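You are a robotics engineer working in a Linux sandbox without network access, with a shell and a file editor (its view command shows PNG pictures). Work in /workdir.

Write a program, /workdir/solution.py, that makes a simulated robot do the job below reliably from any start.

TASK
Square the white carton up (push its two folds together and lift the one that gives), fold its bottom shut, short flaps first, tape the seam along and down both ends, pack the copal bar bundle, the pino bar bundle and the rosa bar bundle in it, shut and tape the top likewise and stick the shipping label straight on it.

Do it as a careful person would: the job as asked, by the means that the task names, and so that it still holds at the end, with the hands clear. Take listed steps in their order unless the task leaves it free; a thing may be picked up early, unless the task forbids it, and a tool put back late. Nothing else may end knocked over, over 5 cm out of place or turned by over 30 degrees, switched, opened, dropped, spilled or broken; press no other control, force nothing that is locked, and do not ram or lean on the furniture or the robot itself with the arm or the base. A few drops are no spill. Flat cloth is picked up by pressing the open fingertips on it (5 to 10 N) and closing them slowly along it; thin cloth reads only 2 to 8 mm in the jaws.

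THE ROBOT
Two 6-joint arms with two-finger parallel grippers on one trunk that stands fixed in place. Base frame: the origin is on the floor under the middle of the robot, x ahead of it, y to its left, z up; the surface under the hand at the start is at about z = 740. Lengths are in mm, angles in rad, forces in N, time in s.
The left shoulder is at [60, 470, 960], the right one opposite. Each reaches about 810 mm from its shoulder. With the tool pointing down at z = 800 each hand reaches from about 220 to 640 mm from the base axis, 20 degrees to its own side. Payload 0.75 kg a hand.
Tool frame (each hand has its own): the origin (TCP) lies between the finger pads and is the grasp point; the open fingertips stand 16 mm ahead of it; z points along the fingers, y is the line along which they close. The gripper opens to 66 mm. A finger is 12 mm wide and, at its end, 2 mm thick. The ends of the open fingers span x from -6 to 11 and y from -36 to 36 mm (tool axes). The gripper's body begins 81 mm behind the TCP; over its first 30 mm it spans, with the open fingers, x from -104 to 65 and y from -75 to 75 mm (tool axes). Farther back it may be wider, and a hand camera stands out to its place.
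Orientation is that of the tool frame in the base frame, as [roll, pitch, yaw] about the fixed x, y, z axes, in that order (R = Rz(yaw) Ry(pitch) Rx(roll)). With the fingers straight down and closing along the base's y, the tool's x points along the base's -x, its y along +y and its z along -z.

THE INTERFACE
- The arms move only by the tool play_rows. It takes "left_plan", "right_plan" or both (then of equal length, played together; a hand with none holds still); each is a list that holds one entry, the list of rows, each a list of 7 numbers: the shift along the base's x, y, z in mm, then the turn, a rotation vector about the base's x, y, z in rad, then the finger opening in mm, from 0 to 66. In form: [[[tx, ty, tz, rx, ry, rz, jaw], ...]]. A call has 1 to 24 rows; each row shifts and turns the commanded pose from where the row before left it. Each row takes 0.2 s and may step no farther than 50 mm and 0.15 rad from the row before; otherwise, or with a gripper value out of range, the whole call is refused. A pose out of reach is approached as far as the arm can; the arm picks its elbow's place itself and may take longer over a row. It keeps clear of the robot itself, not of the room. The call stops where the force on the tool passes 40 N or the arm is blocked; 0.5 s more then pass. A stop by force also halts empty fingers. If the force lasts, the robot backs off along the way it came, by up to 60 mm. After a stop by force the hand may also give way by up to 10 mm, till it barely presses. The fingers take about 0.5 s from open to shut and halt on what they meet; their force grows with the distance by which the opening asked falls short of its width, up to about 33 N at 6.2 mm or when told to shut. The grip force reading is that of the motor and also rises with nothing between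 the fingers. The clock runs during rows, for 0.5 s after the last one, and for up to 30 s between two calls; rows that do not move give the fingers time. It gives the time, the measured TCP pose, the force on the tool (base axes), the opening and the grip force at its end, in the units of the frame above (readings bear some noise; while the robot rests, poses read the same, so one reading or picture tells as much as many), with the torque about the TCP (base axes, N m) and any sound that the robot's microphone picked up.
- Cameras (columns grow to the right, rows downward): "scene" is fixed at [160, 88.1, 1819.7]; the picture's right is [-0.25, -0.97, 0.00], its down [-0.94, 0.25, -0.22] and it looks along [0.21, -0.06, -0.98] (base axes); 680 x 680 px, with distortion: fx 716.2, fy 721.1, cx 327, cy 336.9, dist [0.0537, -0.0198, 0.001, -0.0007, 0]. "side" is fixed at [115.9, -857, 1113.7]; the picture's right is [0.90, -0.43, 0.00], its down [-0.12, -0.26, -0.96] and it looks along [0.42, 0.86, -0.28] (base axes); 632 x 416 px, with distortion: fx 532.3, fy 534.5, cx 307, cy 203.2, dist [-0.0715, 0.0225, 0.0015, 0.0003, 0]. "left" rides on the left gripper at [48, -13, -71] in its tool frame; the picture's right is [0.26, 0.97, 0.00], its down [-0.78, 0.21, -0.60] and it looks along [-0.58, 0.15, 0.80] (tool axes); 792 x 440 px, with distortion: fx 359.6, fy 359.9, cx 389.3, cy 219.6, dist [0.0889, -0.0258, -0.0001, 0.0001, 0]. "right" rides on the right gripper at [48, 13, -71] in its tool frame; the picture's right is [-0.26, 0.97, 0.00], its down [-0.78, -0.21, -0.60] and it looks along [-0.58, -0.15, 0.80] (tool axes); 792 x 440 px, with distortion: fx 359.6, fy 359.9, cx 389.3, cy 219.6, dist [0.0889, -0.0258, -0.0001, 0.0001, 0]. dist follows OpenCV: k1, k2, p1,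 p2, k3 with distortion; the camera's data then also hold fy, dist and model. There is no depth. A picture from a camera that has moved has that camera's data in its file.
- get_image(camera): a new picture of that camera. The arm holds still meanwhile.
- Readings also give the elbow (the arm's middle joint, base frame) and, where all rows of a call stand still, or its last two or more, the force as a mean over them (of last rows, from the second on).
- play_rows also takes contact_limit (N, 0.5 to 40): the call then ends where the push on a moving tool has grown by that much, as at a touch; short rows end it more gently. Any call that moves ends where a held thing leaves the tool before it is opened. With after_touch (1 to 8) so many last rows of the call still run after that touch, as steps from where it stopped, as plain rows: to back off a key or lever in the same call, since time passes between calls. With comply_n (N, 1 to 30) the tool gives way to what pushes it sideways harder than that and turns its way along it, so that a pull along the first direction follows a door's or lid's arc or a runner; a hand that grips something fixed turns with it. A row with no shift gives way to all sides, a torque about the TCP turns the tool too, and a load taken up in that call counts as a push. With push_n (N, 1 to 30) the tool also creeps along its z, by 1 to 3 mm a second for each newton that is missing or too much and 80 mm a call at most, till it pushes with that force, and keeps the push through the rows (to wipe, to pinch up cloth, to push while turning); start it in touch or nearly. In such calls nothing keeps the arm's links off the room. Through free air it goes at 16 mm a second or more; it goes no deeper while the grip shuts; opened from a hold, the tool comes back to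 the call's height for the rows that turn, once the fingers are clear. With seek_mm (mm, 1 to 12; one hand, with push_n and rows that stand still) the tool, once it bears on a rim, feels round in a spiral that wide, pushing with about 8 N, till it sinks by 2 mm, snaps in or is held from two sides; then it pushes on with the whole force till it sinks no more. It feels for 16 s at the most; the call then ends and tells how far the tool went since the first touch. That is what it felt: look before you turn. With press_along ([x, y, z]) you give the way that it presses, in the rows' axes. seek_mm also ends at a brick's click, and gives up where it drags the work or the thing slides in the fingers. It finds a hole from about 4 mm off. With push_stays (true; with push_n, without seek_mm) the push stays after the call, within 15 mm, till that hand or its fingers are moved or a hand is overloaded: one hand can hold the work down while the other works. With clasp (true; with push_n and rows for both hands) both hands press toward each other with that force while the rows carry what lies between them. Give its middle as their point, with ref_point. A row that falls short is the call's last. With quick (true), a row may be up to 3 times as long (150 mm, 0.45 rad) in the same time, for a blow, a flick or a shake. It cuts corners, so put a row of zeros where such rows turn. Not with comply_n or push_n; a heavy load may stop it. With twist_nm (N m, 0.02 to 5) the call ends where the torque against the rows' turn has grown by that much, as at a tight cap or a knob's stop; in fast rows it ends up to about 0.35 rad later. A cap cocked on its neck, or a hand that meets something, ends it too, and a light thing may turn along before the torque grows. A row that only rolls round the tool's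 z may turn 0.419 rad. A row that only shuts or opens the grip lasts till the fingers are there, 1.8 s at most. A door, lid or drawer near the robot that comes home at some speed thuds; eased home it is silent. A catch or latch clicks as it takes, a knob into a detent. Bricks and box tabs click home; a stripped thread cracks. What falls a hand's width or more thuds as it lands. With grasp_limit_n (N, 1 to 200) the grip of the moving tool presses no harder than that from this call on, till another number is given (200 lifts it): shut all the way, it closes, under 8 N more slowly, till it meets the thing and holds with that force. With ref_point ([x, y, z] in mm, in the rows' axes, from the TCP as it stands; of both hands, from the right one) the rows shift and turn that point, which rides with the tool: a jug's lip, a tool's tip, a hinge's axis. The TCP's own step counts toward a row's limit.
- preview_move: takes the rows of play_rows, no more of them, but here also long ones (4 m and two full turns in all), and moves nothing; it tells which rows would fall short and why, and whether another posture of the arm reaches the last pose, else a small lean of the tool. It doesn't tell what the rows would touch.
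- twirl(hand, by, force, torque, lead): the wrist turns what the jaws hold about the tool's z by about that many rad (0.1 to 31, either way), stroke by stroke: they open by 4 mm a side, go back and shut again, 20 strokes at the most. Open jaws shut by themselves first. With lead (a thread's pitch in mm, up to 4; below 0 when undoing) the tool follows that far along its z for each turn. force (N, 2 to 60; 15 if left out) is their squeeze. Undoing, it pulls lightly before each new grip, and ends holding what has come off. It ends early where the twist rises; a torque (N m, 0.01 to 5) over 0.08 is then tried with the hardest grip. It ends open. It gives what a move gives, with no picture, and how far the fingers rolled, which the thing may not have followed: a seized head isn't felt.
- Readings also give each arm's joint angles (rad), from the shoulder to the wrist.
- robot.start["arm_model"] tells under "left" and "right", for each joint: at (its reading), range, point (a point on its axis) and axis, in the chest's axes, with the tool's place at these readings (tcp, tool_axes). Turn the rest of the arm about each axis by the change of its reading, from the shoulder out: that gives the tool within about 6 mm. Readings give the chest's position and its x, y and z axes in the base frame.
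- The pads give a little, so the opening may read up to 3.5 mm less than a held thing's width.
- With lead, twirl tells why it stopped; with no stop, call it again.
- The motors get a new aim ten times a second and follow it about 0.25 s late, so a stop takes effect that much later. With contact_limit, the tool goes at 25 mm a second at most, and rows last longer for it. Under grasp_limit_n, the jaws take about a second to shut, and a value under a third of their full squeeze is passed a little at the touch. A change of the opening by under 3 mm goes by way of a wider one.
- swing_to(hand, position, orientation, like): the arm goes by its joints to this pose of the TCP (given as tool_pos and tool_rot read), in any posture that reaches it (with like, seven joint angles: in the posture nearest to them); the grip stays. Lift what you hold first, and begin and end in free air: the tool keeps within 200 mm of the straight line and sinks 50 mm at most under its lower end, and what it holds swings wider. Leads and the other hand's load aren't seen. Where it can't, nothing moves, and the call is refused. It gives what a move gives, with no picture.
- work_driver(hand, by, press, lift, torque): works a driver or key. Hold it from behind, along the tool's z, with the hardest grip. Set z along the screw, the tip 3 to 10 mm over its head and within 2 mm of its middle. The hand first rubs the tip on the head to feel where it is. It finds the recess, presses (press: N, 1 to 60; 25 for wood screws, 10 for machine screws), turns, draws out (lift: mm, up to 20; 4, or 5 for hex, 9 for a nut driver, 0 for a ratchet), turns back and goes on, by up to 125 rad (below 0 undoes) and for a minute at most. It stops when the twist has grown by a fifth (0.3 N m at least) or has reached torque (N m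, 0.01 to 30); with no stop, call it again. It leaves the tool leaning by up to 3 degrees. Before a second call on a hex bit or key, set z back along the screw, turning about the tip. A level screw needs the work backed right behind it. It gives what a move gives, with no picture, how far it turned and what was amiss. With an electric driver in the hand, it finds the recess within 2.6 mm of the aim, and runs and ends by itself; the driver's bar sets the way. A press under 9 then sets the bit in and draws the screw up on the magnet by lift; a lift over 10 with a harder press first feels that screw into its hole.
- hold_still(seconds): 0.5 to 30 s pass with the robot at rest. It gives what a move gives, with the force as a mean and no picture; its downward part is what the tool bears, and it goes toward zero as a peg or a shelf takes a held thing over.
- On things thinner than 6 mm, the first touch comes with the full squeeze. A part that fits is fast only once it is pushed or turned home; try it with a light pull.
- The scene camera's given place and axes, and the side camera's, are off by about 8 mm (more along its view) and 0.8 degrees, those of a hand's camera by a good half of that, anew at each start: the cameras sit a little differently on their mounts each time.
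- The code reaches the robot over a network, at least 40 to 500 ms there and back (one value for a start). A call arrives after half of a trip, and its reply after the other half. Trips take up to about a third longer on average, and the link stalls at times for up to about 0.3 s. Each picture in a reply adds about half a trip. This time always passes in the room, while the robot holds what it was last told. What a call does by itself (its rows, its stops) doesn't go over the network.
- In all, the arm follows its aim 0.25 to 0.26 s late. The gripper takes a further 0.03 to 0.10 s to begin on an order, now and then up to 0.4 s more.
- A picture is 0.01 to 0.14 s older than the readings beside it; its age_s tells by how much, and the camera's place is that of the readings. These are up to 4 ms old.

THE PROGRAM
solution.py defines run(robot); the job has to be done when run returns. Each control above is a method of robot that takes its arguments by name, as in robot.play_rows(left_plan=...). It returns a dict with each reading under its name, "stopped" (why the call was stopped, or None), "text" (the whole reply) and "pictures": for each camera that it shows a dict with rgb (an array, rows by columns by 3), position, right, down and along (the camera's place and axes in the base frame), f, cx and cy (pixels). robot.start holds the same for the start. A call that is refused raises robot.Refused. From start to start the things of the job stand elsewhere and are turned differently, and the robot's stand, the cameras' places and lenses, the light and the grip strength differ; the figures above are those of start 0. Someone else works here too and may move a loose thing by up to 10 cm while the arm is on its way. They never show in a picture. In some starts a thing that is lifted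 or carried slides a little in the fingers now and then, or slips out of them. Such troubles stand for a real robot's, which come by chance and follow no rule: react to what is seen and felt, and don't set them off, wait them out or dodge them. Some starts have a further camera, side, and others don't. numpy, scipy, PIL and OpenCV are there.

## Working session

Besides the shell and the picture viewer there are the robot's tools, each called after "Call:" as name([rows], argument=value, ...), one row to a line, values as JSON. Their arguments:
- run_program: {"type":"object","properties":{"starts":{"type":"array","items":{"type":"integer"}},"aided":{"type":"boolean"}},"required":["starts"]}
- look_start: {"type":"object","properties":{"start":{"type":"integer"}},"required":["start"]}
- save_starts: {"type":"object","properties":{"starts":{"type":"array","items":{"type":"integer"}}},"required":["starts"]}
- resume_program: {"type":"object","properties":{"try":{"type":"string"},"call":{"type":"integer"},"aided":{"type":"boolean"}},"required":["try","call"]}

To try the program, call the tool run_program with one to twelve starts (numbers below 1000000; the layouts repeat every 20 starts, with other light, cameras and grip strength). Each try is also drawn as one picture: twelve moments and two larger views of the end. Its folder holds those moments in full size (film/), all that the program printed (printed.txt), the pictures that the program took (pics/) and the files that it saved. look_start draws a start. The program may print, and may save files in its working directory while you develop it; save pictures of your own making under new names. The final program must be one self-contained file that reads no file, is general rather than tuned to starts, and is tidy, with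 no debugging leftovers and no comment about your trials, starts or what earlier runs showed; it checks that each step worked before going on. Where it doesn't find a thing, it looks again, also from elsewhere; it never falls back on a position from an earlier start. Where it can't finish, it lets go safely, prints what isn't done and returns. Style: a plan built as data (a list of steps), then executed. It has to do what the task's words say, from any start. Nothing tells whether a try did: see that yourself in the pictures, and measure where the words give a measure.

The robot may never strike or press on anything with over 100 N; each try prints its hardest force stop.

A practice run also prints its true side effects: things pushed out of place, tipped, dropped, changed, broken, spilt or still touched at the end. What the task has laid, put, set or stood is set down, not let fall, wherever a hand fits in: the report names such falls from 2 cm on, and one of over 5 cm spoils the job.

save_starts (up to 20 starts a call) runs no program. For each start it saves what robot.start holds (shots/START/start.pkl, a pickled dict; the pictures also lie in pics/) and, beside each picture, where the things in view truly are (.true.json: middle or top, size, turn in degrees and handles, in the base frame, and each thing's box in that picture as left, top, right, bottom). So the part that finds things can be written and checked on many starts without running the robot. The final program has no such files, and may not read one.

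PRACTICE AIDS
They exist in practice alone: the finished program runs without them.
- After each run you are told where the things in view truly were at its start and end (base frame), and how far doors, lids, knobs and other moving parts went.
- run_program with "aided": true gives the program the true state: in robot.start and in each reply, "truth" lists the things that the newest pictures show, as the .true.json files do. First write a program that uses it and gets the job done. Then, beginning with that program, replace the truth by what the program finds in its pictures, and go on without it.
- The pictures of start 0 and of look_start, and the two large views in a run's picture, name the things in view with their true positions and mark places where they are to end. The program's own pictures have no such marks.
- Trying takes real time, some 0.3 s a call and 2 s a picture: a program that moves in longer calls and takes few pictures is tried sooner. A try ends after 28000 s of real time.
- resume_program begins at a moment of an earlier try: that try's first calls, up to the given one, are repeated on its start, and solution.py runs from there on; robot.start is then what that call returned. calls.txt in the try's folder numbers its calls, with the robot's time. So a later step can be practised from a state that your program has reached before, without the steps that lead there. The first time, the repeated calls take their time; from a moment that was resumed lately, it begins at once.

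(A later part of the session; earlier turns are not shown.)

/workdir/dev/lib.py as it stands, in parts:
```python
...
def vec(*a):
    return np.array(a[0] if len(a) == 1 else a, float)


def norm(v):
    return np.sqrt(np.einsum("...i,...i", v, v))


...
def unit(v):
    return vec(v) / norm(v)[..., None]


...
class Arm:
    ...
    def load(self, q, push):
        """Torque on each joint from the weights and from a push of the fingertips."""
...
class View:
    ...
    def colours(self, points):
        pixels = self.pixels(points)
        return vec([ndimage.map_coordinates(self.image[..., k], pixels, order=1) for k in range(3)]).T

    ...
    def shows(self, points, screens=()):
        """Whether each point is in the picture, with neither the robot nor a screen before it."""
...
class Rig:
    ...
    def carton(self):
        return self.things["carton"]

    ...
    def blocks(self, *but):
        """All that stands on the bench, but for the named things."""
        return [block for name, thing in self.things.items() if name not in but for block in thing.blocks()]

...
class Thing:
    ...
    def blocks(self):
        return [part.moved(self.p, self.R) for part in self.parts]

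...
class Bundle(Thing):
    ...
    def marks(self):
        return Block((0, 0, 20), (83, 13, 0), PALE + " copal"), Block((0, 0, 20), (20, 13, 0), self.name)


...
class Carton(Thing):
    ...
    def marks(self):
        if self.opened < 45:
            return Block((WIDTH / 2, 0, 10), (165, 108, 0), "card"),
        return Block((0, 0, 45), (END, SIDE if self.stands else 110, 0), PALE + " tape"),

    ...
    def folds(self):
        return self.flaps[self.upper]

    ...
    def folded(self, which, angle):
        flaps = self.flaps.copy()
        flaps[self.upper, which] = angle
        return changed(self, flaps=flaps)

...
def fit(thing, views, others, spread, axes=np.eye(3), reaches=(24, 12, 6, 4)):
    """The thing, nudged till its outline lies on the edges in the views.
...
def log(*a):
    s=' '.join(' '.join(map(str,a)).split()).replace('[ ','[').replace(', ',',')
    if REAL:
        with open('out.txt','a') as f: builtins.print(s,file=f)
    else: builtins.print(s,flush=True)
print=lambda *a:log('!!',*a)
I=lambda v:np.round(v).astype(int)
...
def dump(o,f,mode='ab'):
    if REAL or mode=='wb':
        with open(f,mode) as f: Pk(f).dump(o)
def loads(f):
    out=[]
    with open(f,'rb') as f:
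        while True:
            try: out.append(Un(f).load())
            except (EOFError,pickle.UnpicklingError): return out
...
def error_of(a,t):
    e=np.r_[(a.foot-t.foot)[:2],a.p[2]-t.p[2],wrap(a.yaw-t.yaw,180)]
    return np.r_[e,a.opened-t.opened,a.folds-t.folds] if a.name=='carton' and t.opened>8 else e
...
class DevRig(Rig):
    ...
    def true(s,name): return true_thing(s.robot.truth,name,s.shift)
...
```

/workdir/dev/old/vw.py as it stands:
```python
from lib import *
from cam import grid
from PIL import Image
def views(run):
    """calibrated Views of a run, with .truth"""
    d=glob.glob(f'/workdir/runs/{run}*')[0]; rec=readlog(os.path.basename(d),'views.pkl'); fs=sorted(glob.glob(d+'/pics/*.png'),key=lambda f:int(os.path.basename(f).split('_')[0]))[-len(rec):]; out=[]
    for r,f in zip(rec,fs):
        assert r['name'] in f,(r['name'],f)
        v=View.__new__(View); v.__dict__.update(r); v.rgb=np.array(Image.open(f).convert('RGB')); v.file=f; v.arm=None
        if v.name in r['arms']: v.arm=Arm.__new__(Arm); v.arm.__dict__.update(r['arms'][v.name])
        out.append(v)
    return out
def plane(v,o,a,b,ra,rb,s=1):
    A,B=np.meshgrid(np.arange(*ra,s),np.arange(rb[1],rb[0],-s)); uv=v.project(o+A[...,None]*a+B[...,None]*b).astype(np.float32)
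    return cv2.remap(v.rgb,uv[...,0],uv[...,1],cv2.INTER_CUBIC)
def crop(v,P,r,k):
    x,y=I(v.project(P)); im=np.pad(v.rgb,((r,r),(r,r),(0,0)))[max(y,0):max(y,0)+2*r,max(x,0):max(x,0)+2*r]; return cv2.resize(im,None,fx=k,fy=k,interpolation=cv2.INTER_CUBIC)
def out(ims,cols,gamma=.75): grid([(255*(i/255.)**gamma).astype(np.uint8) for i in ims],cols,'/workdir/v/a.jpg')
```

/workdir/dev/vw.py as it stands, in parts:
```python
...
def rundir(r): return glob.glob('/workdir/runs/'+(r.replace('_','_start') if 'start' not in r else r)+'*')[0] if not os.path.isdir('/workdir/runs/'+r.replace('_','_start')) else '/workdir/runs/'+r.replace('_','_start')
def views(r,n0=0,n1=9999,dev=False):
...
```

```bash
cd /workdir/dev && cat src/35_room.py src/55_bundles.py
```

```text
# ---------------------------------------------------------------- room to move

DOWN = frame(-Z, -X)
STAND = Block((-115, 0, 733), (300, 700, 100))
ARM_FEET = [Drum((60, y, 868), (112, 112, 35)) for y in (470, -470)]
FINGER_BALLS = vec((2, 0, 9, 6), (3, 4, -8, 8), (4, 8, -28, 11), (11, 11, -50, 13), (0, 12, -72, 14),
                   (-7, 4, -8, 8), (-16, 8, -28, 10), (-26, 11, -50, 13))
HAND_BALLS = vec(*((0, y, -96, 15) for y in (-60, -35, 35, 60)),
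                 *((x, y, -96, 15) for x in (-20, 20) for y in (-25, 0, 25)),
                 (48, 13, -83, 17), (48, -13, -83, 17), (-52, 0, -118, 22), (-84, 0, -108, 24),
                 (0, 0, -130, 32), (0, 0, -165, 28), (0, 0, -200, 32))
FOREARM_BALLS = 7
AMPLE = 10   # mm of room beyond which no better variant is sought


def parked(arm):
    return vec(320, 500 * arm.side, 1060), DOWN


def poses(arm, route, count=0):
    """Positions, rotations and jaws along a list of ways, kept up for at least count entries."""
    states = [(*arm.goal, arm.jaw, NO_PUSH)]
    for way in route + [stay()] * (count - len(route)):
        states.append(way.after(*states[-1]))
    return [vec(column) for column in zip(*states[1:])][:3]


def balls(arm, p, R, jaw, cargo=None):
    """Spheres (x, y, z, radius) for the forearm, hand, fingers and cargo in each of the poses."""
    finger = FINGER_BALLS + np.outer(jaw, [0, 0.5, 0, 0])[:, None]
    parts = [np.tile(HAND_BALLS, (len(p), 1, 1)), finger, finger * [1, -1, 1, 1]]
    if cargo is not None:
        parts.append(np.tile(np.insert(cargo, 3, 5, axis=1), (len(p), 1, 1)))
    hand = np.concatenate(parts, 1)
    hand[..., :3] = p[:, None] + hand[..., :3] @ R.transpose(0, 2, 1)
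    q = arm.ik(p, R)
    elbow = arm.shoulder + about_z(-arm.side * q[:, 0]) @ about_y(q[:, 1]) @ UPPER_ARM
    fore = np.linspace(elbow, p - HAND * R[..., 2], FOREARM_BALLS, endpoint=False, axis=1)
    return np.concatenate([np.insert(fore, 3, 30, axis=2), hand], 1)


def whole_arm(arm, read, jaw):
    """Spheres that cover all of an arm at those readings, with no gaps between them."""
    joints, _, (p, R) = arm.chain(read + arm.offsets)
    body = balls(arm, p[None], R[None], [jaw])[0]
    fingers = [np.linspace([*(p + R @ (2, side * (jaw / 2 + 1), 11)), 6.5],
                           [*(p + R @ (0, side * (jaw / 2 + 20), -70)), 24], 16) for side in (1, -1)]
    limbs = [np.linspace([*a, 45], [*b, 45], 9) for a, b in zip((joints[0] - 130 * Z, *joints[1:3]), joints[1:4])]
    return np.concatenate([body[FOREARM_BALLS:FOREARM_BALLS + len(HAND_BALLS)], *fingers, *limbs])


def clearance(thing, blocks):
    """The gap between a thing and the nearest of the blocks, if that is less than 60 mm."""
    points = thing.points()
    size = norm(points - thing.p).max() + 60
    return min([60] + [block.distance(points).min() for block in blocks if block.distance(thing.p) < size])


def margins(ways, blocks=(), touched=(), cargo=None):
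    """Yield the margins, in mm, by which {arm: [Way, ...]} stay in reach and clear of things.

    Fingers and cargo, but no other part, may meet the bench and the blocks that are touched.
    """
    count, bodies = max(map(len, ways.values())), []
    for arm, route in ways.items():
        p, R, jaw = poses(arm, route, count)
        yield arm.slack(p, R)
        q = arm.ik(p, R)
        leaps = np.abs(np.diff(q, axis=0, prepend=q[:1]))
        leaps[[i for i, way in enumerate(route) if way.hop]] = 0
        yield 60 * (1.6 - leaps)
        bodies.append(balls(arm, p, R, jaw, (cargo or {}).get(arm)))
    for body in bodies:
        bare = body[:, :FOREARM_BALLS + len(HAND_BALLS)]
        yield 4 * (bare[..., 2] - bare[..., 3] - TABLE)   # heights are known best
        for some, part in ((STAND, *ARM_FEET, *blocks), body), (touched, bare):
            for block in some:
                yield block.distance(part[..., :3]) - part[..., 3]
    for a, b in itertools.combinations(bodies, 2):
        yield norm(a[:, :, None, :3] - b[:, None, :, :3]) - a[:, :, None, 3] - b[:, None, :, 3] - 6


def passage(ways, blocks, cargo):
    """The least margin of a move, where a tight place at its very start or end is no fault."""
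    steps = np.max([norm(np.diff(poses(arm, route, max(map(len, ways.values())))[0], axis=0))
                    for arm, route in ways.items()], 0)
    gone = np.r_[0, np.cumsum(steps + 5)]
    near_start, near_end = np.clip(1.5 - gone / 60, 0, 1), np.clip(1.5 - (gone[-1] - gone) / 60, 0, 1)
    least = np.inf
    for margin in margins(ways, blocks, cargo=cargo):
        m = margin.reshape(len(gone), -1).min(1)
        excuse = np.maximum(np.maximum(near_start, m == m[0]) * max(12 - m[0], 0),
                            np.maximum(near_end, m == m[-1]) * max(12 - m[-1], 0))
        least = min(least, (m + excuse).min())
    return least


def within_reach(arm, p, R):
    """The pose, or one near it that the arm can take."""
    stretch = p - HAND * R[:, 2] - arm.shoulder
    q = arm.ik(p - unit(stretch) * max(norm(stretch) - REACH + 14, 0), R) - arm.offsets
    return arm.fk(np.clip(q, JOINT_MIN + 0.045, JOINT_MAX - 0.045) + arm.offsets)


def detours(arm, p, R, jaw, speed):
    """Routes of a free hand to a pose, turning its joints evenly, the plainest first."""
    def lifted(p, R, up, back=0):
        return within_reach(arm, p + Z * up + unit((parked(arm)[0] - p) * [1, 1, 0] + 1e-3) * back, R)

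    def through(*vias):
        route, stops = [], (arm.goal, *vias, (p, R))
        for a, b in zip(stops, stops[1:]):
            qa, qb = arm.ik(*a), arm.ik(*b)
            count = int(norm((qb - qa) * [1.3, 1.3, 1, 0.8, 1, 0.8]) / 0.13) + 1
            for t in fractions(count):
                here = arm.fk(qa + t * (qb - qa))
                sag = a[0][2] + t * (b[0][2] - a[0][2]) - here[0][2]
                route.append(Way(*(lifted(*here, sag) if sag > 2 else here), jaw, speed=speed))
        return route

    here = arm.goal
    return [through(), through(lifted(*here, 70), lifted(p, R, 50)),
            through(lifted(*here, 160), lifted(p, R, 130)),
            through(lifted(*here, 50), lifted(*here, 110, 130), lifted(p, R, 110, 130), lifted(p, R, 50)),
            through(lifted(*here, 90), lifted(*here, 150, 90), parked(arm), lifted(p, R, 150, 90), lifted(p, R, 70))]


def best(margin, options, enough=-np.inf):
    """The first of the options with ample room, or else the one with the most, and that room.

    margin(option, enough) may cut its work short once it knows that it gives less than enough.
    """
    found, most = None, -np.inf
    for option in options:
        room = margin(option, max(most, enough))
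        if room > most:
            found, most = option, room
        if most >= AMPLE:
            break
    return found, most


def least(rooms, enough):
    found = np.inf
    for room in rooms:
        found = min(found, np.min(room))
        if found <= enough:
            break
    return found


def choose(what, margin, options):
    option, room = best(margin, options)
    if room < -3:
        raise Trouble(f"there is no room to {what}")
    return option


def mixes(*choices):
    """All combinations of the choices, those of early entries first."""
    picks = sorted(itertools.product(*(range(len(c)) for c in choices)), key=sum)
    return [tuple(c[i] for c, i in zip(choices, pick)) for pick in picks]


class Motion:
    """One thing to do with the hands, in variants.

    Put before a function that yields its phases, whose last arguments are picked from the choices.
    """

    def __init__(self, purpose, *choices, touches=()):
        self.purpose, self.options, self.touches = purpose, mixes(*choices), touches

    def __call__(self, phases):
        self.phases = phases
        return self

    def rooms(self, rig, *arguments):
        ways = {}
        for phase in self.phases(rig, *arguments):
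            done = max(map(len, ways.values()), default=0)
            for arm, route in phase.items():
                before = ways.get(arm, route[:1] * done)
                ways[arm] = before + [stay()] * (done - len(before)) + route
        states = dict.fromkeys(way.leaves for route in ways.values() for way in route if way.leaves)
        moved = {thing.name for thing in states}
        blocks = rig.blocks(*moved, *self.touches)
        yield from margins(ways, blocks, [b for name in self.touches for b in rig.things[name].firm_blocks()])
        for name in moved:
            before = clearance(rig.things[name], blocks + [STAND])
            gaps = (clearance(thing, blocks + [STAND]) for thing in states if thing.name == name)
            yield from (2 * gap - AMPLE for gap in gaps if gap < before - 1)

    def margin(self, rig, *arguments):
        return lambda option, enough: least(self.rooms(rig, *arguments, *option), enough)

    def room(self, rig, *arguments, enough=-np.inf):
        return best(self.margin(rig, *arguments), self.options, enough)[1]

    def variant(self, rig, *arguments):
        return choose(self.purpose, self.margin(rig, *arguments), self.options)

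    def plan(self, rig, *arguments):
        return list(self.phases(rig, *arguments, *self.variant(rig, *arguments)))


# ---------------------------------------------------------------- steps: the bundles

WORK_AREA = Block((330, -250, TABLE), (190, 370, 200))   # what both hands reach, with room for them
FLOOR = 2 * CARD
SLOTS = dict(zip(BUNDLES, (-1, 1, 0)))                   # near side, far side, middle


def lowering(arm, states, grip):
    """Phases that take a bundle through the states, let go of it and go back."""
    yield {arm: [state.brought(grip, speed=100) for state in states] + [stay()]}
    yield {arm: [stay(4, jaw=38)] + [state.gripped(grip, speed=100) for state in states[-2::-1]]}


@Motion("move a bundle", (10, 20, 28), (0, 20, -20), (0, 180), (10, 30, -5), touches=("carton",))
def fetching(rig, name, states, lean, along, about, draw):
    bundle = rig.things[name]
    bundle = changed(bundle, R=bundle.R @ level(about))
    grip = vec(along, 0, 13.5), leaning(X, lean, -X)
    raised = bundle.shifted(32 * Z - draw * bundle.R[:, 0] * bundle.R[0, 0])
    yield {rig.left: [bundle.gripped(grip, 100 * Z, jaw=48, hop=True)]}
    yield {rig.left: [bundle.gripped(grip, 18 * Z), bundle.gripped(grip, speed=30), stay(2), stay(4, jaw=0)]}
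    yield {rig.left: [raised.brought(grip, speed=80), raised.shifted(Z * (states[0].p - raised.p)).brought(grip),
                      states[0].brought(grip, hop=True)]}
    yield from lowering(rig.left, states, grip)


def move_bundle(rig, name, states):
    arm = rig.left

    def holds():
        return 20 < arm.width < 40

    def go_holding(phase):
        rig.go(phase)
        check(holds(), f"the {name} bundle is not in the hand")

    def seen_grip():
        return grip_on(rig, arm, name, meant, (8, 0, 3, 0, 6), [arm], (0, 30, -30, 60, -60)) or meant

    take, carry, *_ = approach(rig, name, fetching, name, states)
    lying, meant = rig.things[name], states[0].grip(carry[arm][-1].tip, carry[arm][-1].R)
    go_holding(take)
    check(abs(seen_grip()[0][0] - meant[0][0]) < 20, f"the {name} bundle has moved")
    try:
        go_holding(carry)
        lower, leave = lowering(arm, states, (seen_grip()[0], meant[1]))
        go_holding(lower)
    except Trouble:
        if holds():
            raised, high, over = carry[arm]
            rig.go({arm: [Way(by=Z * (over.tip - arm.tip), speed=80), changed(high, hop=True)]},
                   *lowering(arm, [raised.leaves, lying], meant))
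        raise
    rig.go(leave)


def make_room(rig, name):
    """Lay a bundle aside if it lies where the carton is to be worked on."""
    def states(place):
        return [bundle.placed(*place).shifted(Z * up) for up in (40, 10, 0.5)]

    def margin(place, enough):
        there = bundle.placed(*place)
        points = there.points()
        if WORK_AREA.distance(points).min() < 0 or not rig.is_bare(there.p + (points - there.p) * 1.15):
            return -np.inf
        gap = clearance(there, rig.blocks(name)) - 18
        return gap if gap <= enough else min(gap, fetching.room(rig, name, states(place), enough=enough))

    if WORK_AREA.distance(rig.things[name].points()).min() > -3:
        return
    locate(rig, name, rig.glance())
    bundle = rig.things[name]
    places = sorted(itertools.product(range(280, 660, 20), range(140, 480, 15), (0, -25, 25, -50, -90)),
                    key=lambda place: norm(place[:2] - bundle.p[:2]) + abs(place[2]) / 2)
    move_bundle(rig, name, states(choose("lay a bundle aside", margin, places)))
    rig.go({rig.left: [Way(by=70 * Z)]})
    locate(rig, name, rig.glance(rig.left))
    check(WORK_AREA.distance(rig.things[name].points()).min() > -12, f"the {name} bundle is still in the way")


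def slot(rig, name):
    """The states of a bundle on its way down into the carton; at the sides it leans, for the hand's sake."""
    carton, (foot, u, n), side = rig.carton, rig.carton.axes, SLOTS[name]
    foot = foot - sum(out * FLAP / 2 * sin(np.clip(carton.fold(out), 0, 22)) for out in (u, -u))
    bundle = changed(rig.things[name], R=turn(u, 11 * side) @ frame(Z, u))
    return [changed(bundle, p=foot + n * side * out + Z * (FLOOR + 1.3 + 3 * abs(side) + up))
            for out, up in ((18, 180), (27, 25), (30, 0))]


def pack(rig, name):
    rig.park(rig.right)
    move_bundle(rig, name, slot(rig, name))
    check(norm(rig.left.pose[0] - rig.left.goal[0]) < 10, "the hand is caught in the carton")
    del rig.things[name]
    locate(rig, "carton", rig.glance(rig.left))


@Motion("part the bundles", (10, 20, 28), touches=("carton",))
def parting(rig, lean):
    foot, u, _ = rig.carton.axes
    yield {rig.left: [Way(tip=foot + 200 * Z, R=leaning(u, lean, -u), jaw=0, hop=True), Way(tip=foot + 45 * Z),
                      Way(tip=foot + 14 * Z, speed=60), *(stay(jaw=jaw) for jaw in range(16, 53, 6)), stay(3)]}
    yield {rig.left: [stay(2, jaw=20), Way(tip=foot + 200 * Z)]}


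def part_bundles(rig):
    """Push the first two bundles to the walls, so that the third can lie between them."""
    spread, leave = parting.plan(rig)
    rig.go(spread)
    width = rig.left.width
    rig.go(leave)
    check(width > 44, "the bundles do not part")
    locate(rig, "carton", rig.glance(rig.left))
```

```bash
cd /workdir/dev && export OMP_NUM_THREADS=1; ./vw.py 074_75 283 287 074_75 301 305 o=t z=50 s=380; cat src/20_cam.py | sed -n 1,95p
```

```text
# ---------------------------------------------------------------- cameras

PAINTS = {   # red, green over red and blue over red, where white card is (1, 1, 1)
    "card": (0.8, 1, 1), "bench": (0.52, 0.81, 0.65), "wrap": (0.68, 0.915, 0.85),
    "copal": (0.78, 1.08, 1.13), "pino": (0.8, 0.95, 1.035), "rosa": (0.83, 0.9, 0.945),
    "slate": (0.3, 1.07, 1.17), "black": (0.2, 1, 1.02), "red": (0.6, 0.4, 0.36),
    "tape": (0.55, 0.65, 0.33), "green": (0.5, 1.35, 1.15), "blue": (0.55, 1.2, 1.55),
    "floor": (0.24, 0.89, 0.74)}


class View:
    """A picture, the place from which it was taken and how the arms then stood."""

    def __init__(self, name, picture, arms, origin):
        self.name = name
        self.arm = next((arm for arm in arms if arm.name == name), None)
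        self.postures = {arm: (arm.read, arm.width) for arm in arms}
        self.rgb = np.ascontiguousarray(picture["rgb"], np.uint8)
        self.K = vec([picture["f"], 0, picture["cx"]],
                     [0, picture.get("fy", picture["f"]), picture["cy"]], [0, 0, 1])
        self.dist = vec(picture.get("dist", [0] * 5))
        self.p = origin + picture["position"]
        self.R = frame(picture["along"], picture["right"])
        self.mount = self.p, self.R
        if self.arm:
            self.read = self.arm.read
            p, R = self.arm.fk(self.read)
            self.mount = R.T @ (self.p - p), R.T @ self.R

    def correct(self, error):
        """Apply the camera's mounting error and its arm's joint offsets."""
        self.p, self.R = self.mount[0] + error[:3], spin(error[3:]) @ self.mount[1]
        if self.arm:
            p, R = self.arm.fk(self.read + self.arm.offsets)
            self.p, self.R = p + R @ self.p, R @ self.R
        return self

    def bearings(self, pixels):
        n = cv2.undistortPoints(vec(pixels).reshape(-1, 1, 2), self.K, self.dist)[:, 0]
        return unit(np.c_[n, np.ones(len(n))])

    def project(self, points):
        c = (points - self.p) @ self.R
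        depth = np.maximum(c[..., 2], 1e-3)
        x, y = c[..., 0] / depth, c[..., 1] / depth
        k1, k2, p1, p2, k3 = self.dist
        r2 = np.minimum(x * x + y * y, 2.5)
        s = 1 + r2 * (k1 + r2 * (k2 + r2 * k3)) + 2 * np.clip(p1 * y + p2 * x, -0.1, 0.1)
        return np.stack([x * s + p2 * r2, y * s + p1 * r2], -1) * self.K.diagonal()[:2] + self.K[:2, 2]

    def develop(self, white):
        """Name the colour of each pixel."""
        self.image = cv2.GaussianBlur(np.minimum(self.rgb / white, 255 / white.max()), (0, 0), 0.8) + 0.01
        shade = np.dstack([0.13 * np.log(self.image[..., 0]), self.image[..., 1:] / self.image[..., :1]])
        self.paints = np.argmin([norm(shade - (0.13 * np.log(r), g, b)) for r, g, b in PAINTS.values()], 0)
        return self

    def arm_depth(self):
        """How far off an arm is in the way, for each square of 8 pixels."""
        rows, columns = np.mgrid[4:self.rgb.shape[0] + 4:8, 4:self.rgb.shape[1] + 4:8]
        rays = self.bearings(np.dstack([columns, rows])) @ self.R.T
        body = np.concatenate([whole_arm(arm, *posture) for arm, posture in self.postures.items()])
        offset, radius = body[:, :3] - self.p, body[:, 3] + 0.012 * norm(body[:, :3] - self.p)
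        along = rays @ offset.T
        hit = (along > 0) & (norm(offset) > radius + 8) & (norm(offset) ** 2 - along**2 < radius**2)
        return np.where(hit, along, np.inf).min(1).reshape(rows.shape)

    def pixels(self, points):
        return np.clip(self.project(points), 0, vec(self.rgb.shape[1::-1]) - 1).T[::-1]

    def colours(self, points):
        pixels = self.pixels(points)
        return vec([ndimage.map_coordinates(self.image[..., k], pixels, order=1) for k in range(3)]).T

    def painted(self, points, paints):
        """Whether the picture shows each point in one of the named colours."""
        row, column = np.rint(self.pixels(points)).astype(int)
        return np.isin(list(PAINTS), paints.split())[self.paints[row, column]].T

    def shows(self, points, screens=()):
        """Whether each point is in the picture, with neither the robot nor a screen before it."""
        row, column = self.pixels(points).astype(int)
        height, width, _ = self.rgb.shape
        depth, rays = norm(points - self.p), unit(points - self.p)
        seen = ((row > 3) & (row < height - 4) & (column > 3) & (column < width - 4)).T
        seen &= (rays @ self.R[:, 2] > 0.5) & (self.arm_depth[row // 8, column // 8].T > depth)
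        for block in (STAND, *screens):
            seen[seen] = block.depth(self.p, rays[seen]) > depth[seen]
        return seen


def features(view):
    grey = cv2.cvtColor(view.rgb, cv2.COLOR_RGB2GRAY)
    grey = cv2.resize(grey, None, fx=2, fy=2, interpolation=cv2.INTER_CUBIC)
```

View /workdir/v/a.jpg

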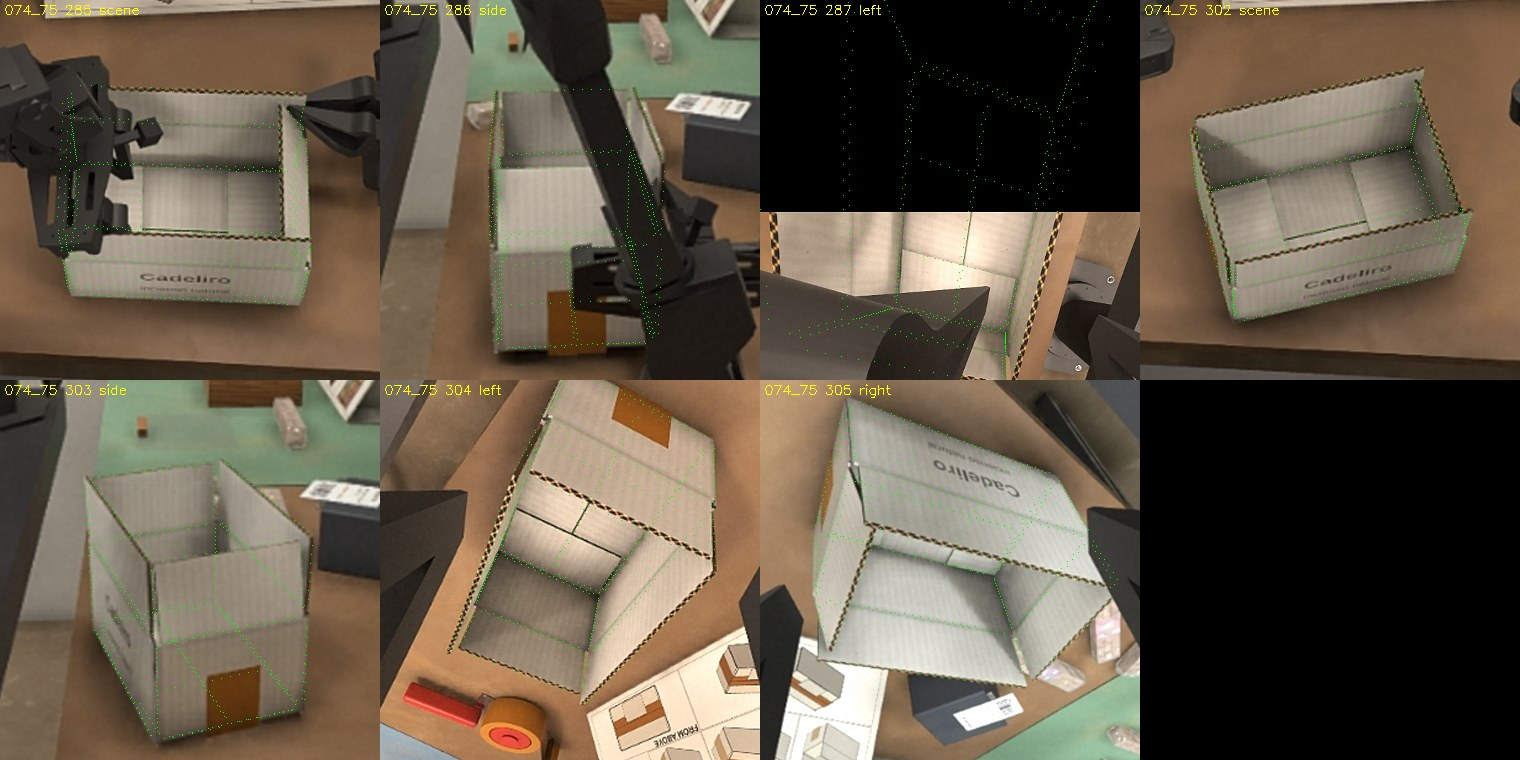

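```bash
cd /workdir/dev && export OMP_NUM_THREADS=1; cat src/05_shapes.py; sed -n 14,114p src/00_head.py | grep -A3 '^def \|^class ' | grep -v '^--' | grep -v '^$'
```

```text
class Block:
    """A cuboid: its middle, its half sizes, the colours that it shows and its axes."""

    def __init__(self, p, half, paints="", R=np.eye(3)):
        self.p, self.half, self.paints, self.R = vec(p), vec(half), paints, R

    def moved(self, p, R):
        return type(self)(p + R @ self.p, self.half, self.paints, R @ self.R)

    def excess(self, local):
        return np.abs(local) - self.half

    def distance(self, points):
        d = self.excess((points - self.p) @ self.R)
        return norm(np.maximum(d, 0)) + np.minimum(largest(d), 0)

    def points(self, step=1000):
        """A grid of points that fills the block; at the least, its corners."""
        lines = [np.linspace(-h, h, int(2 * h / step) + 2) if h > 2 else 0 for h in self.half]
        return self.p + np.stack(np.meshgrid(*lines), -1).reshape(-1, 3) @ self.R.T

    def depth(self, eye, rays):
        """How far each ray from the eye goes till it meets the block."""
        start, rays = (eye - self.p) @ self.R, rays @ self.R + 1e-9
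        a, b = (-self.half - start) / rays, (self.half - start) / rays
        near, far = largest(np.minimum(a, b)), -largest(-np.maximum(a, b))
        return np.where((near < far) & (near > 0), near, np.inf)

    def outline(self, eye, step=9):
        """Points on the outline, each with its direction; all in the block's own axes."""
        found = []
        for i, j, k in (0, 1, 2), (1, 2, 0), (2, 0, 1):
            for a, b in itertools.product((1, -1), repeat=2):
                if (a * eye[j] > self.half[j]) != (b * eye[k] > self.half[k]):
                    for t in spaced(self.half[i], step):
                        row = [0] * 6
                        row[i], row[j], row[k], row[3 + i] = t, a * self.half[j], b * self.half[k], 1
                        found.append(row)
        return found


class Drum(Block):
    """A cylinder about its z axis."""

    def excess(self, local):
        return np.stack([norm(local[..., :2]), np.abs(local[..., 2])], -1) - self.half[1:]

    def outline(self, eye, step=7):
        found, (radius, half) = [], self.half[1:]
        for side in 1, -1:
            for out in map(heading, spaced(180, np.degrees(step / radius))):
                if (out @ eye > radius) != (side * eye[2] > half):
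                    found.append([*(out * radius + Z * side * half), -out[1], out[0], 0])
            out = heading(yaw_of(eye) + side * np.degrees(np.arccos(min(radius / norm(eye[:2]), 1))))
            if norm(eye[:2]) > radius:
                found += [[*(out * radius + Z * t), *Z] for t in spaced(half, step)]
        return found


def spaced(half, step):
    return np.linspace(-half, half, int(2 * half / step) + 2)[1:-1]


class Trouble(Exception):
    """A step did not have its effect."""
def vec(*a):
    return np.array(a[0] if len(a) == 1 else a, float)
def norm(v):
    return np.sqrt(np.einsum("...i,...i", v, v))
def largest(v):
    return functools.reduce(np.maximum, v.T).T
def unit(v):
    return vec(v) / norm(v)[..., None]
def sin(deg):
    return np.sin(np.radians(deg))
def cos(deg):
    return np.cos(np.radians(deg))
def heading(deg):
    return vec(cos(deg), sin(deg), 0)
def yaw_of(v):
    return float(np.degrees(np.arctan2(v[1], v[0])))
def wrap(deg, period=360):
    return (deg + period / 2) % period - period / 2
def spin(rotvec):
    return cv2.Rodrigues(vec(rotvec))[0]
def rotvec(R):
    return Rotation.from_matrix(R).as_rotvec()
def turn(axis, deg):
    return spin(unit(axis) * np.radians(deg))
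def frame(z, x):
    """The rotation with this z axis whose x axis lies nearest to x."""
    z = unit(z)
    x = unit(vec(x) - z * (z @ x))
def level(yaw):
    return about_z(np.radians(yaw))
def leaning(toward, tilt, x):
    """A tool that points down, tilted toward a level direction."""
    return frame(toward * sin(tilt) - Z * cos(tilt), x)
def fractions(count):
    return np.arange(1, count + 1) / count
def stride(a, b):
    """How far two poses lie apart, with a turn counted by the way that the wrist goes."""
    return max(norm(b[0] - a[0]), 220 * norm(rotvec(b[1] @ a[1].T)))
def changed(thing, **values):
    thing = copy.copy(thing)
    vars(thing).update(values)
    return thing
def about_y(a):
    c, s, o = np.cos(a), np.sin(a), 0 * a
    return vec([c, o, -s], [o, o + 1, o], [s, o, c]).T
def about_z(a):
    c, s, o = np.cos(a), np.sin(a), 0 * a
    return vec([c, s, o], [-s, c, o], [o, o, o + 1]).T
```

```bash
cd /workdir/dev && export OMP_NUM_THREADS=1; rm -f o p; mkdir -p /tmp/c; cat > fl.py <<'E'
# fl.py RUN.. : cache flap-edge samples
from vw import *
import re
ANG=np.arange(-70,96,1.5)
def sample(carton,V,others):
    out=[]
    for k in range(4):
        i=4+4*carton.upper+k
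        flaps=[carton.folded(k,a).blocks()[i] for a in ANG]
        s=np.arange(-flaps[0].half[0]+4,flaps[0].half[0]-4,1.0)
        P=vec([f.p+f.R[:,1]*f.half[1]+np.outer(s,f.R[:,0]) for f in flaps]); D=vec([f.R[:,1] for f in flaps])
        rest=[b for j,b in enumerate(carton.blocks()) if j!=i]
        out.append([(v.name,v.colours(P).astype('f2'),v.shows(P,others),v.shows(P,others+rest),(unit(v.p-P.mean(1))*D).sum(1),norm(v.p-carton.p)/v.K[0,0]) for v in V])
    return out
def events(r):
    d=rundir(r); rec=loads(d+'/views.pkl'); marks=loads(d+'/marks.pkl')
    for m in re.finditer(r'see carton #(\d+) \S+ \S+ \S+ k(-?[89]\d)',open(d+'/out.txt').read()):
        n=int(m[1]); V=list(views(r,n-3,n,True)); V=V[max(i for i,v in enumerate(V) if v.name=='scene'):]; v=V[-1]
        yield n,max(x['i'] for x in marks if x['n']==max(y['n'] for y in marks if y['n']<n)),V,v.things['carton'],v.true('carton'),[b for k,x in v.things.items() if k!='carton' for b in x.blocks()]
if __name__=='__main__':
  for r in sys.argv[1:]:
    R=[]
    for n,i,V,th,t,others in events(r):
        if t.folds.min()>80 and th.folds.min()>80 and i not in(10,25): continue
        f=fit(th,V,others,th.spread)
        R.append(dict(r=r,n=n,i=i,prior=th.folds,fit=f.folds,true=t.folds,err=error_of(f,t),S=sample(f,V,others)))
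    pickle.dump(R,open(f'/tmp/c/fl_{r}.pkl','wb'))
E
(time python3 fl.py 074_75 074_72 074_69 071_53) 2>&1 | tail -5 & (python3 fl.py 074_76 074_74 074_79 2>&1 | tail -5); wait; ls -la /tmp/c | head -20
```

```text
real	1m3.213s
user	1m1.269s
sys	0m1.343s
total 216576
drwxr-xr-x 2 agent agent     4096 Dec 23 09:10 .
drwxrwxrwt 6 root  root      4096 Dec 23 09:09 ..
-rw-r--r-- 1 agent agent 35193445 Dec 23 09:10 fl_071_53.pkl
-rw-r--r-- 1 agent agent 33516088 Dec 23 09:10 fl_074_69.pkl
-rw-r--r-- 1 agent agent 21781690 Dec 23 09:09 fl_074_72.pkl
-rw-r--r-- 1 agent agent 37978750 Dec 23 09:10 fl_074_74.pkl
-rw-r--r-- 1 agent agent 25132853 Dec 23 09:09 fl_074_75.pkl
-rw-r--r-- 1 agent agent 31840506 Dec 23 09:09 fl_074_76.pkl
-rw-r--r-- 1 agent agent 36303168 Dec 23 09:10 fl_074_79.pkl
```

```bash
cd /workdir/dev && export OMP_NUM_THREADS=1; python3 - <<'E'
from fl import *
R=[x for f in glob.glob('/tmp/c/fl_*') for x in pickle.load(open(f,'rb'))]
print(len(R))
for k in range(4):
  for cam in ('scene','side','left'):
    D=[]
    for x in R:
        a=np.abs(ANG-x['true'][k]).argmin()
        for name,C,s0,s1,facing,px in x['S'][k]:
            if name==cam and facing[a]>0.3 and s1[a].mean()>0.8:
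                b=np.log(C[a,:,0].astype(float)); D.append([np.abs(b[d:]-b[:-d]).mean() for d in range(1,20)])
    if D: log(k,cam,len(D),I(1000*np.median(D,0)))
E
```

```text
!! 110
0 scene 76 [27 45 58 61 59 52 44 44 52 61 70 72 70 64 57 57 68 75 78]
0 side 47 [16 29 39 48 52 55 55 55 60 63 64 66 66 66 65 66 69 71 72]
0 left 39 [71 129 166 178 161 122 74 56 100 145 173 178 157 116 87 80 115 154 176]
1 scene 39 [46 83 106 116 111 92 62 57 81 107 124 125 116 94 77 82 103 119 128]
1 side 36 [6 11 14 17 20 22 23 24 26 27 29 30 30 30 30 32 34 35 36]
1 left 39 [90 164 201 216 201 151 97 77 118 166 195 207 191 147 111 114 148 167 188]
2 scene 65 [27 48 63 68 63 57 47 44 54 63 71 74 71 69 60 62 69 78 85]
2 side 18 [9 17 22 25 26 26 25 26 31 36 39 41 41 40 41 43 47 50 53]
2 left 27 [46 81 101 105 100 84 61 53 74 94 111 111 102 87 73 72 87 104 113]
3 scene 59 [28 51 65 71 68 62 52 47 58 69 76 79 81 75 67 64 75 85 90]
3 side 45 [8 14 19 23 25 28 32 35 38 41 44 47 49 49 49 50 53 54 55]
3 left 48 [27 48 63 69 66 57 45 39 57 66 73 73 69 63 55 52 63 75 81]
```

```bash
cd /workdir/dev && export OMP_NUM_THREADS=1; cat > t1.py <<'E'
from fl import *
R=[x for f in sorted(glob.glob('/tmp/c/fl_*')) for x in pickle.load(open(f,'rb'))]
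def curve(S,cams='scene left right'):
    tot=0*ANG
    for name,C,s0,s1,facing,px in S:
        if name not in cams: continue
        b=np.log(C[:,:,0].astype(float)); d=np.abs(b[:,4:-4]-(b[:,8:]+b[:,:-8])/2)-np.abs(b[:,8:]-b[:,:-8])
        tot=tot+np.sqrt(np.maximum((d*s1[:,4:-4]).sum(1)/len(d.T),0))
    return ndimage.gaussian_filter1d(tot,0.7)
E=collections.defaultdict(list)
for x in R:
    for k in range(4):
        c=curve(x['S'][k]); a=ANG[c.argmax()]; t=x['true'][k]
        E[('long','short')[k%2],int(t>75)].append((a-t,c.max(),x['fit'][k]-t))
        if abs(a-t)>6 and (t<75 or c.max()>0.15) or t<75 and c.max()<0.15: log(x['r'],x['n'],x['i'],k,f"true{t:.0f} fit{x['fit'][k]:.0f} got{a:.0f} max{c.max():.2f} attrue{c[np.abs(ANG-t)<4].max():.2f}",I(x['err'][:5]),I(x['true']))
for k,e in E.items(): e=vec(e); log(k,len(e),'err',np.percentile(np.abs(e[:,0]),[50,90]),'fit',np.percentile(np.abs(e[:,2]),[50,90]),'peak',I(100*np.percentile(e[:,1],[0,10,50,90,100])))
E
python3 t1.py
```

```text
071_53 298 16 1 true-0 fit-1 got0 max0.07 attrue0.07 [-1 0 0 0 0] [0 0 0 23]
071_53 303 16 1 true-0 fit-1 got0 max0.06 attrue0.06 [-1 0 1 1 0] [0 0 0 23]
071_53 326 18 2 true-48 fit-47 got-38 max0.05 attrue0.01 [0 0 -1 0 0] [-47 0 -48 11]
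071_53 350 19 0 true-47 fit-44 got-49 max0.09 attrue0.09 [0 -1 0 0 0] [-47 0 -48 11]
071_53 350 19 1 true-0 fit-1 got-1 max0.11 attrue0.11 [0 -1 0 0 0] [-47 0 -48 11]
071_53 350 19 2 true-48 fit-48 got-38 max0.01 attrue0.00 [0 -1 0 0 0] [-47 0 -48 11]
071_53 373 20 0 true-47 fit-44 got-49 max0.10 attrue0.10 [0 -1 0 0 0] [-47 0 -48 11]
071_53 373 20 1 true-0 fit-2 got-70 max0.00 attrue0.00 [0 -1 0 0 0] [-47 0 -48 11]
071_53 373 20 2 true-48 fit-47 got-67 max0.04 attrue0.00 [0 -1 0 0 0] [-47 0 -48 11]
071_53 380 21 0 true-47 fit-44 got-48 max0.12 attrue0.12 [0 -1 0 0 0] [-47 0 -48 11]
071_53 380 21 1 true-0 fit-2 got-1 max0.03 attrue0.03 [0 -1 0 0 0] [-47 0 -48 11]
071_53 380 21 2 true-48 fit-47 got-68 max0.04 attrue0.00 [0 -1 0 0 0] [-47 0 -48 11]
071_53 403 22 0 true-47 fit-44 got-49 max0.11 attrue0.11 [0 -1 0 0 0] [-47 0 -48 11]
071_53 403 22 1 true-0 fit-2 got-1 max0.04 attrue0.04 [0 -1 0 0 0] [-47 0 -48 11]
071_53 403 22 2 true-48 fit-47 got-70 max0.00 attrue0.00 [0 -1 0 0 0] [-47 0 -48 11]
071_53 409 23 0 true-47 fit-44 got-49 max0.13 attrue0.13 [-1 -1 -1 0 0] [-47 0 -48 11]
071_53 409 23 2 true-48 fit-47 got-55 max0.03 attrue0.01 [-1 -1 -1 0 0] [-47 0 -48 11]
071_53 419 23 2 true-48 fit-46 got-50 max0.13 attrue0.13 [0 0 0 0 0] [-47 1 -48 8]
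071_53 430 24 2 true-48 fit-46 got-50 max0.10 attrue0.10 [-1 0 1 0 0] [-47 92 -48 88]
074_69 175 8 0 true0 fit3 got2 max0.11 attrue0.11 [0 0 0 0 -1] [0 -1 0 0]
074_69 296 16 1 true-0 fit1 got-70 max0.00 attrue0.00 [-1 0 -1 0 0] [0 0 -1 23]
074_69 319 18 2 true-47 fit-47 got-60 max0.05 attrue0.01 [0 0 0 0 0] [-47 0 -47 11]
074_69 343 19 2 true-47 fit-49 got-52 max0.04 attrue0.02 [0 -1 1 0 0] [-47 0 -47 11]
074_69 366 20 2 true-47 fit-47 got-62 max0.02 attrue0.00 [0 -2 0 0 0] [-46 0 -47 11]
074_69 373 21 2 true-47 fit-48 got-60 max0.02 attrue0.00 [0 -1 1 0 0] [-47 0 -47 11]
074_69 396 22 2 true-47 fit-48 got-54 max0.02 attrue0.01 [0 -2 1 0 0] [-47 0 -47 11]
074_69 402 23 2 true-47 fit-49 got-58 max0.04 attrue0.03 [0 -1 0 0 1] [-47 0 -47 11]
074_74 227 8 0 true0 fit-3 got-2 max0.12 attrue0.12 [0 -1 2 0 0] [0 -1 0 0]
074_74 347 16 1 true0 fit-0 got2 max0.08 attrue0.08 [0 0 1 0 0] [1 0 -1 19]
074_74 390 18 2 true-47 fit-46 got-34 max0.08 attrue0.01 [0 0 1 0 0] [-48 0 -47 6]
074_74 414 19 2 true-47 fit-48 got-52 max0.01 attrue0.01 [0 -1 1 0 1] [-48 0 -47 6]
074_74 437 20 1 true-0 fit-2 got-1 max0.09 attrue0.09 [-1 0 1 0 1] [-48 0 -47 6]
074_74 437 20 2 true-47 fit-46 got-50 max0.01 attrue0.01 [-1 0 1 0 1] [-48 0 -47 6]
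074_74 444 21 1 true-0 fit-4 got-2 max0.14 attrue0.14 [0 -1 1 0 1] [-48 0 -47 6]
074_74 444 21 2 true-47 fit-48 got-40 max0.00 attrue0.00 [0 -1 1 0 1] [-48 0 -47 6]
074_74 467 22 1 true-0 fit-4 got-2 max0.13 attrue0.13 [0 -1 1 0 1] [-48 0 -47 6]
074_74 467 22 2 true-47 fit-48 got-24 max0.01 attrue0.00 [0 -1 1 0 1] [-48 0 -47 6]
074_74 473 23 2 true-47 fit-46 got-52 max0.07 attrue0.06 [-2 0 2 0 0] [-48 0 -47 6]
074_74 482 23 2 true-47 fit-46 got-50 max0.11 attrue0.11 [0 0 1 0 0] [-48 1 -47 6]
074_74 493 24 2 true-47 fit-46 got-50 max0.13 attrue0.13 [0 0 1 0 0] [-48 92 -47 88]
074_75 161 8 0 true0 fit2 got0 max0.13 attrue0.13 [0 -1 -1 0 0] [0 -1 0 0]
074_75 287 16 1 true0 fit-4 got-7 max0.15 attrue0.00 [1 0 -6 1 0] [1 0 0 24]
074_75 293 16 1 true0 fit86 got-70 max0.00 attrue0.00 [0 -1 -3 0 0] [1 0 0 24]
074_76 291 16 1 true-0 fit0 got8 max0.02 attrue0.00 [0 5 -3 0 0] [0 0 -1 20]
074_76 291 16 3 true20 fit9 got12 max0.36 attrue0.24 [0 5 -3 0 0] [0 0 -1 20]
074_76 314 18 2 true-47 fit-45 got-68 max0.06 attrue0.01 [1 1 0 0 1] [-44 0 -47 10]
074_76 338 19 2 true-47 fit-46 got-58 max0.02 attrue0.00 [1 1 0 0 0] [-44 0 -47 10]
074_76 361 20 1 true0 fit-1 got-1 max0.05 attrue0.05 [2 1 -1 0 0] [-44 0 -47 10]
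074_76 361 20 2 true-47 fit-45 got-56 max0.02 attrue0.00 [2 1 -1 0 0] [-44 0 -47 10]
074_76 368 21 1 true0 fit-2 got-1 max0.13 attrue0.13 [2 1 -1 -1 0] [-44 0 -47 10]
074_76 368 21 2 true-47 fit-44 got-70 max0.00 attrue0.00 [2 1 -1 -1 0] [-44 0 -47 10]
074_76 391 22 2 true-47 fit-45 got-56 max0.02 attrue0.00 [2 1 -1 0 0] [-44 0 -47 10]
074_76 397 23 2 true-47 fit-44 got-43 max0.09 attrue0.05 [2 1 -1 0 0] [-44 0 -47 10]
074_76 406 23 2 true-47 fit-45 got-49 max0.13 attrue0.13 [1 1 -1 0 1] [-44 0 -47 6]
074_79 296 16 1 true-0 fit-1 got-2 max0.06 attrue0.06 [0 1 -1 1 1] [0 0 -1 18]
074_79 296 16 2 true-1 fit3 got-7 max0.24 attrue0.15 [0 1 -1 1 1] [0 0 -1 18]
074_79 319 18 2 true-47 fit-44 got-70 max0.08 attrue0.04 [0 1 0 0 0] [-47 0 -47 9]
074_79 343 19 0 true-47 fit-49 got-70 max0.00 attrue0.00 [0 1 0 0 0] [-47 0 -47 9]
074_79 343 19 1 true-0 fit3 got62 max0.01 attrue0.00 [0 1 0 0 0] [-47 0 -47 9]
074_79 343 19 2 true-47 fit-43 got-46 max0.02 attrue0.02 [0 1 0 0 0] [-47 0 -47 9]
074_79 366 20 0 true-47 fit-47 got-70 max0.02 attrue0.00 [0 1 0 0 0] [-47 0 -47 9]
074_79 366 20 1 true-0 fit3 got-1 max0.15 attrue0.15 [0 1 0 0 0] [-47 0 -47 9]
074_79 366 20 2 true-47 fit-44 got-48 max0.05 attrue0.05 [0 1 0 0 0] [-47 0 -47 9]
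074_79 373 21 0 true-46 fit-48 got-49 max0.06 attrue0.06 [0 1 0 0 0] [-46 0 -47 9]
074_79 373 21 1 true-0 fit3 got-1 max0.09 attrue0.09 [0 1 0 0 0] [-46 0 -47 9]
074_79 373 21 2 true-47 fit-43 got-67 max0.02 attrue0.00 [0 1 0 0 0] [-46 0 -47 9]
074_79 396 22 0 true-46 fit-49 got-54 max0.03 attrue0.02 [1 1 0 0 0] [-46 0 -47 9]
074_79 396 22 1 true-0 fit2 got0 max0.09 attrue0.09 [1 1 0 0 0] [-46 0 -47 9]
074_79 396 22 2 true-47 fit-43 got-46 max0.04 attrue0.04 [1 1 0 0 0] [-46 0 -47 9]
074_79 402 23 0 true-46 fit-48 got-1 max0.00 attrue0.00 [1 -1 1 -1 -1] [-46 0 -47 9]
074_79 402 23 2 true-47 fit-44 got-58 max0.08 attrue0.02 [1 -1 1 -1 -1] [-46 0 -47 9]
074_79 411 23 2 true-47 fit-45 got-54 max0.17 attrue0.06 [0 1 0 0 0] [-46 1 -47 6]
074_79 417 23 0 true-46 fit-49 got22 max0.03 attrue0.00 [0 0 -1 0 1] [-46 1 -47 6]
074_79 417 23 2 true-47 fit-45 got-62 max0.07 attrue0.03 [0 0 -1 0 1] [-46 1 -47 6]
074_79 427 23 2 true-47 fit-45 got-54 max0.17 attrue0.11 [0 1 0 0 0] [-46 1 -47 6]
074_79 438 24 2 true-47 fit-45 got-54 max0.18 attrue0.07 [0 1 1 0 0] [-46 92 -47 88]
('long',0) 192 err [1.8 10.6] fit [1.8 3. ] peak [0 3 40 71 90]
('short',0) 158 err [1. 2.9] fit [2. 3.7] peak [0 12 50 75 108]
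('short',1) 62 err [5.9 161.9] fit [1.3 2.6] peak [0 0 2 16 24]
('long',1) 28 err [160.2 160.4] fit [0.4 0.6] peak [0 0 0 0 1]
```

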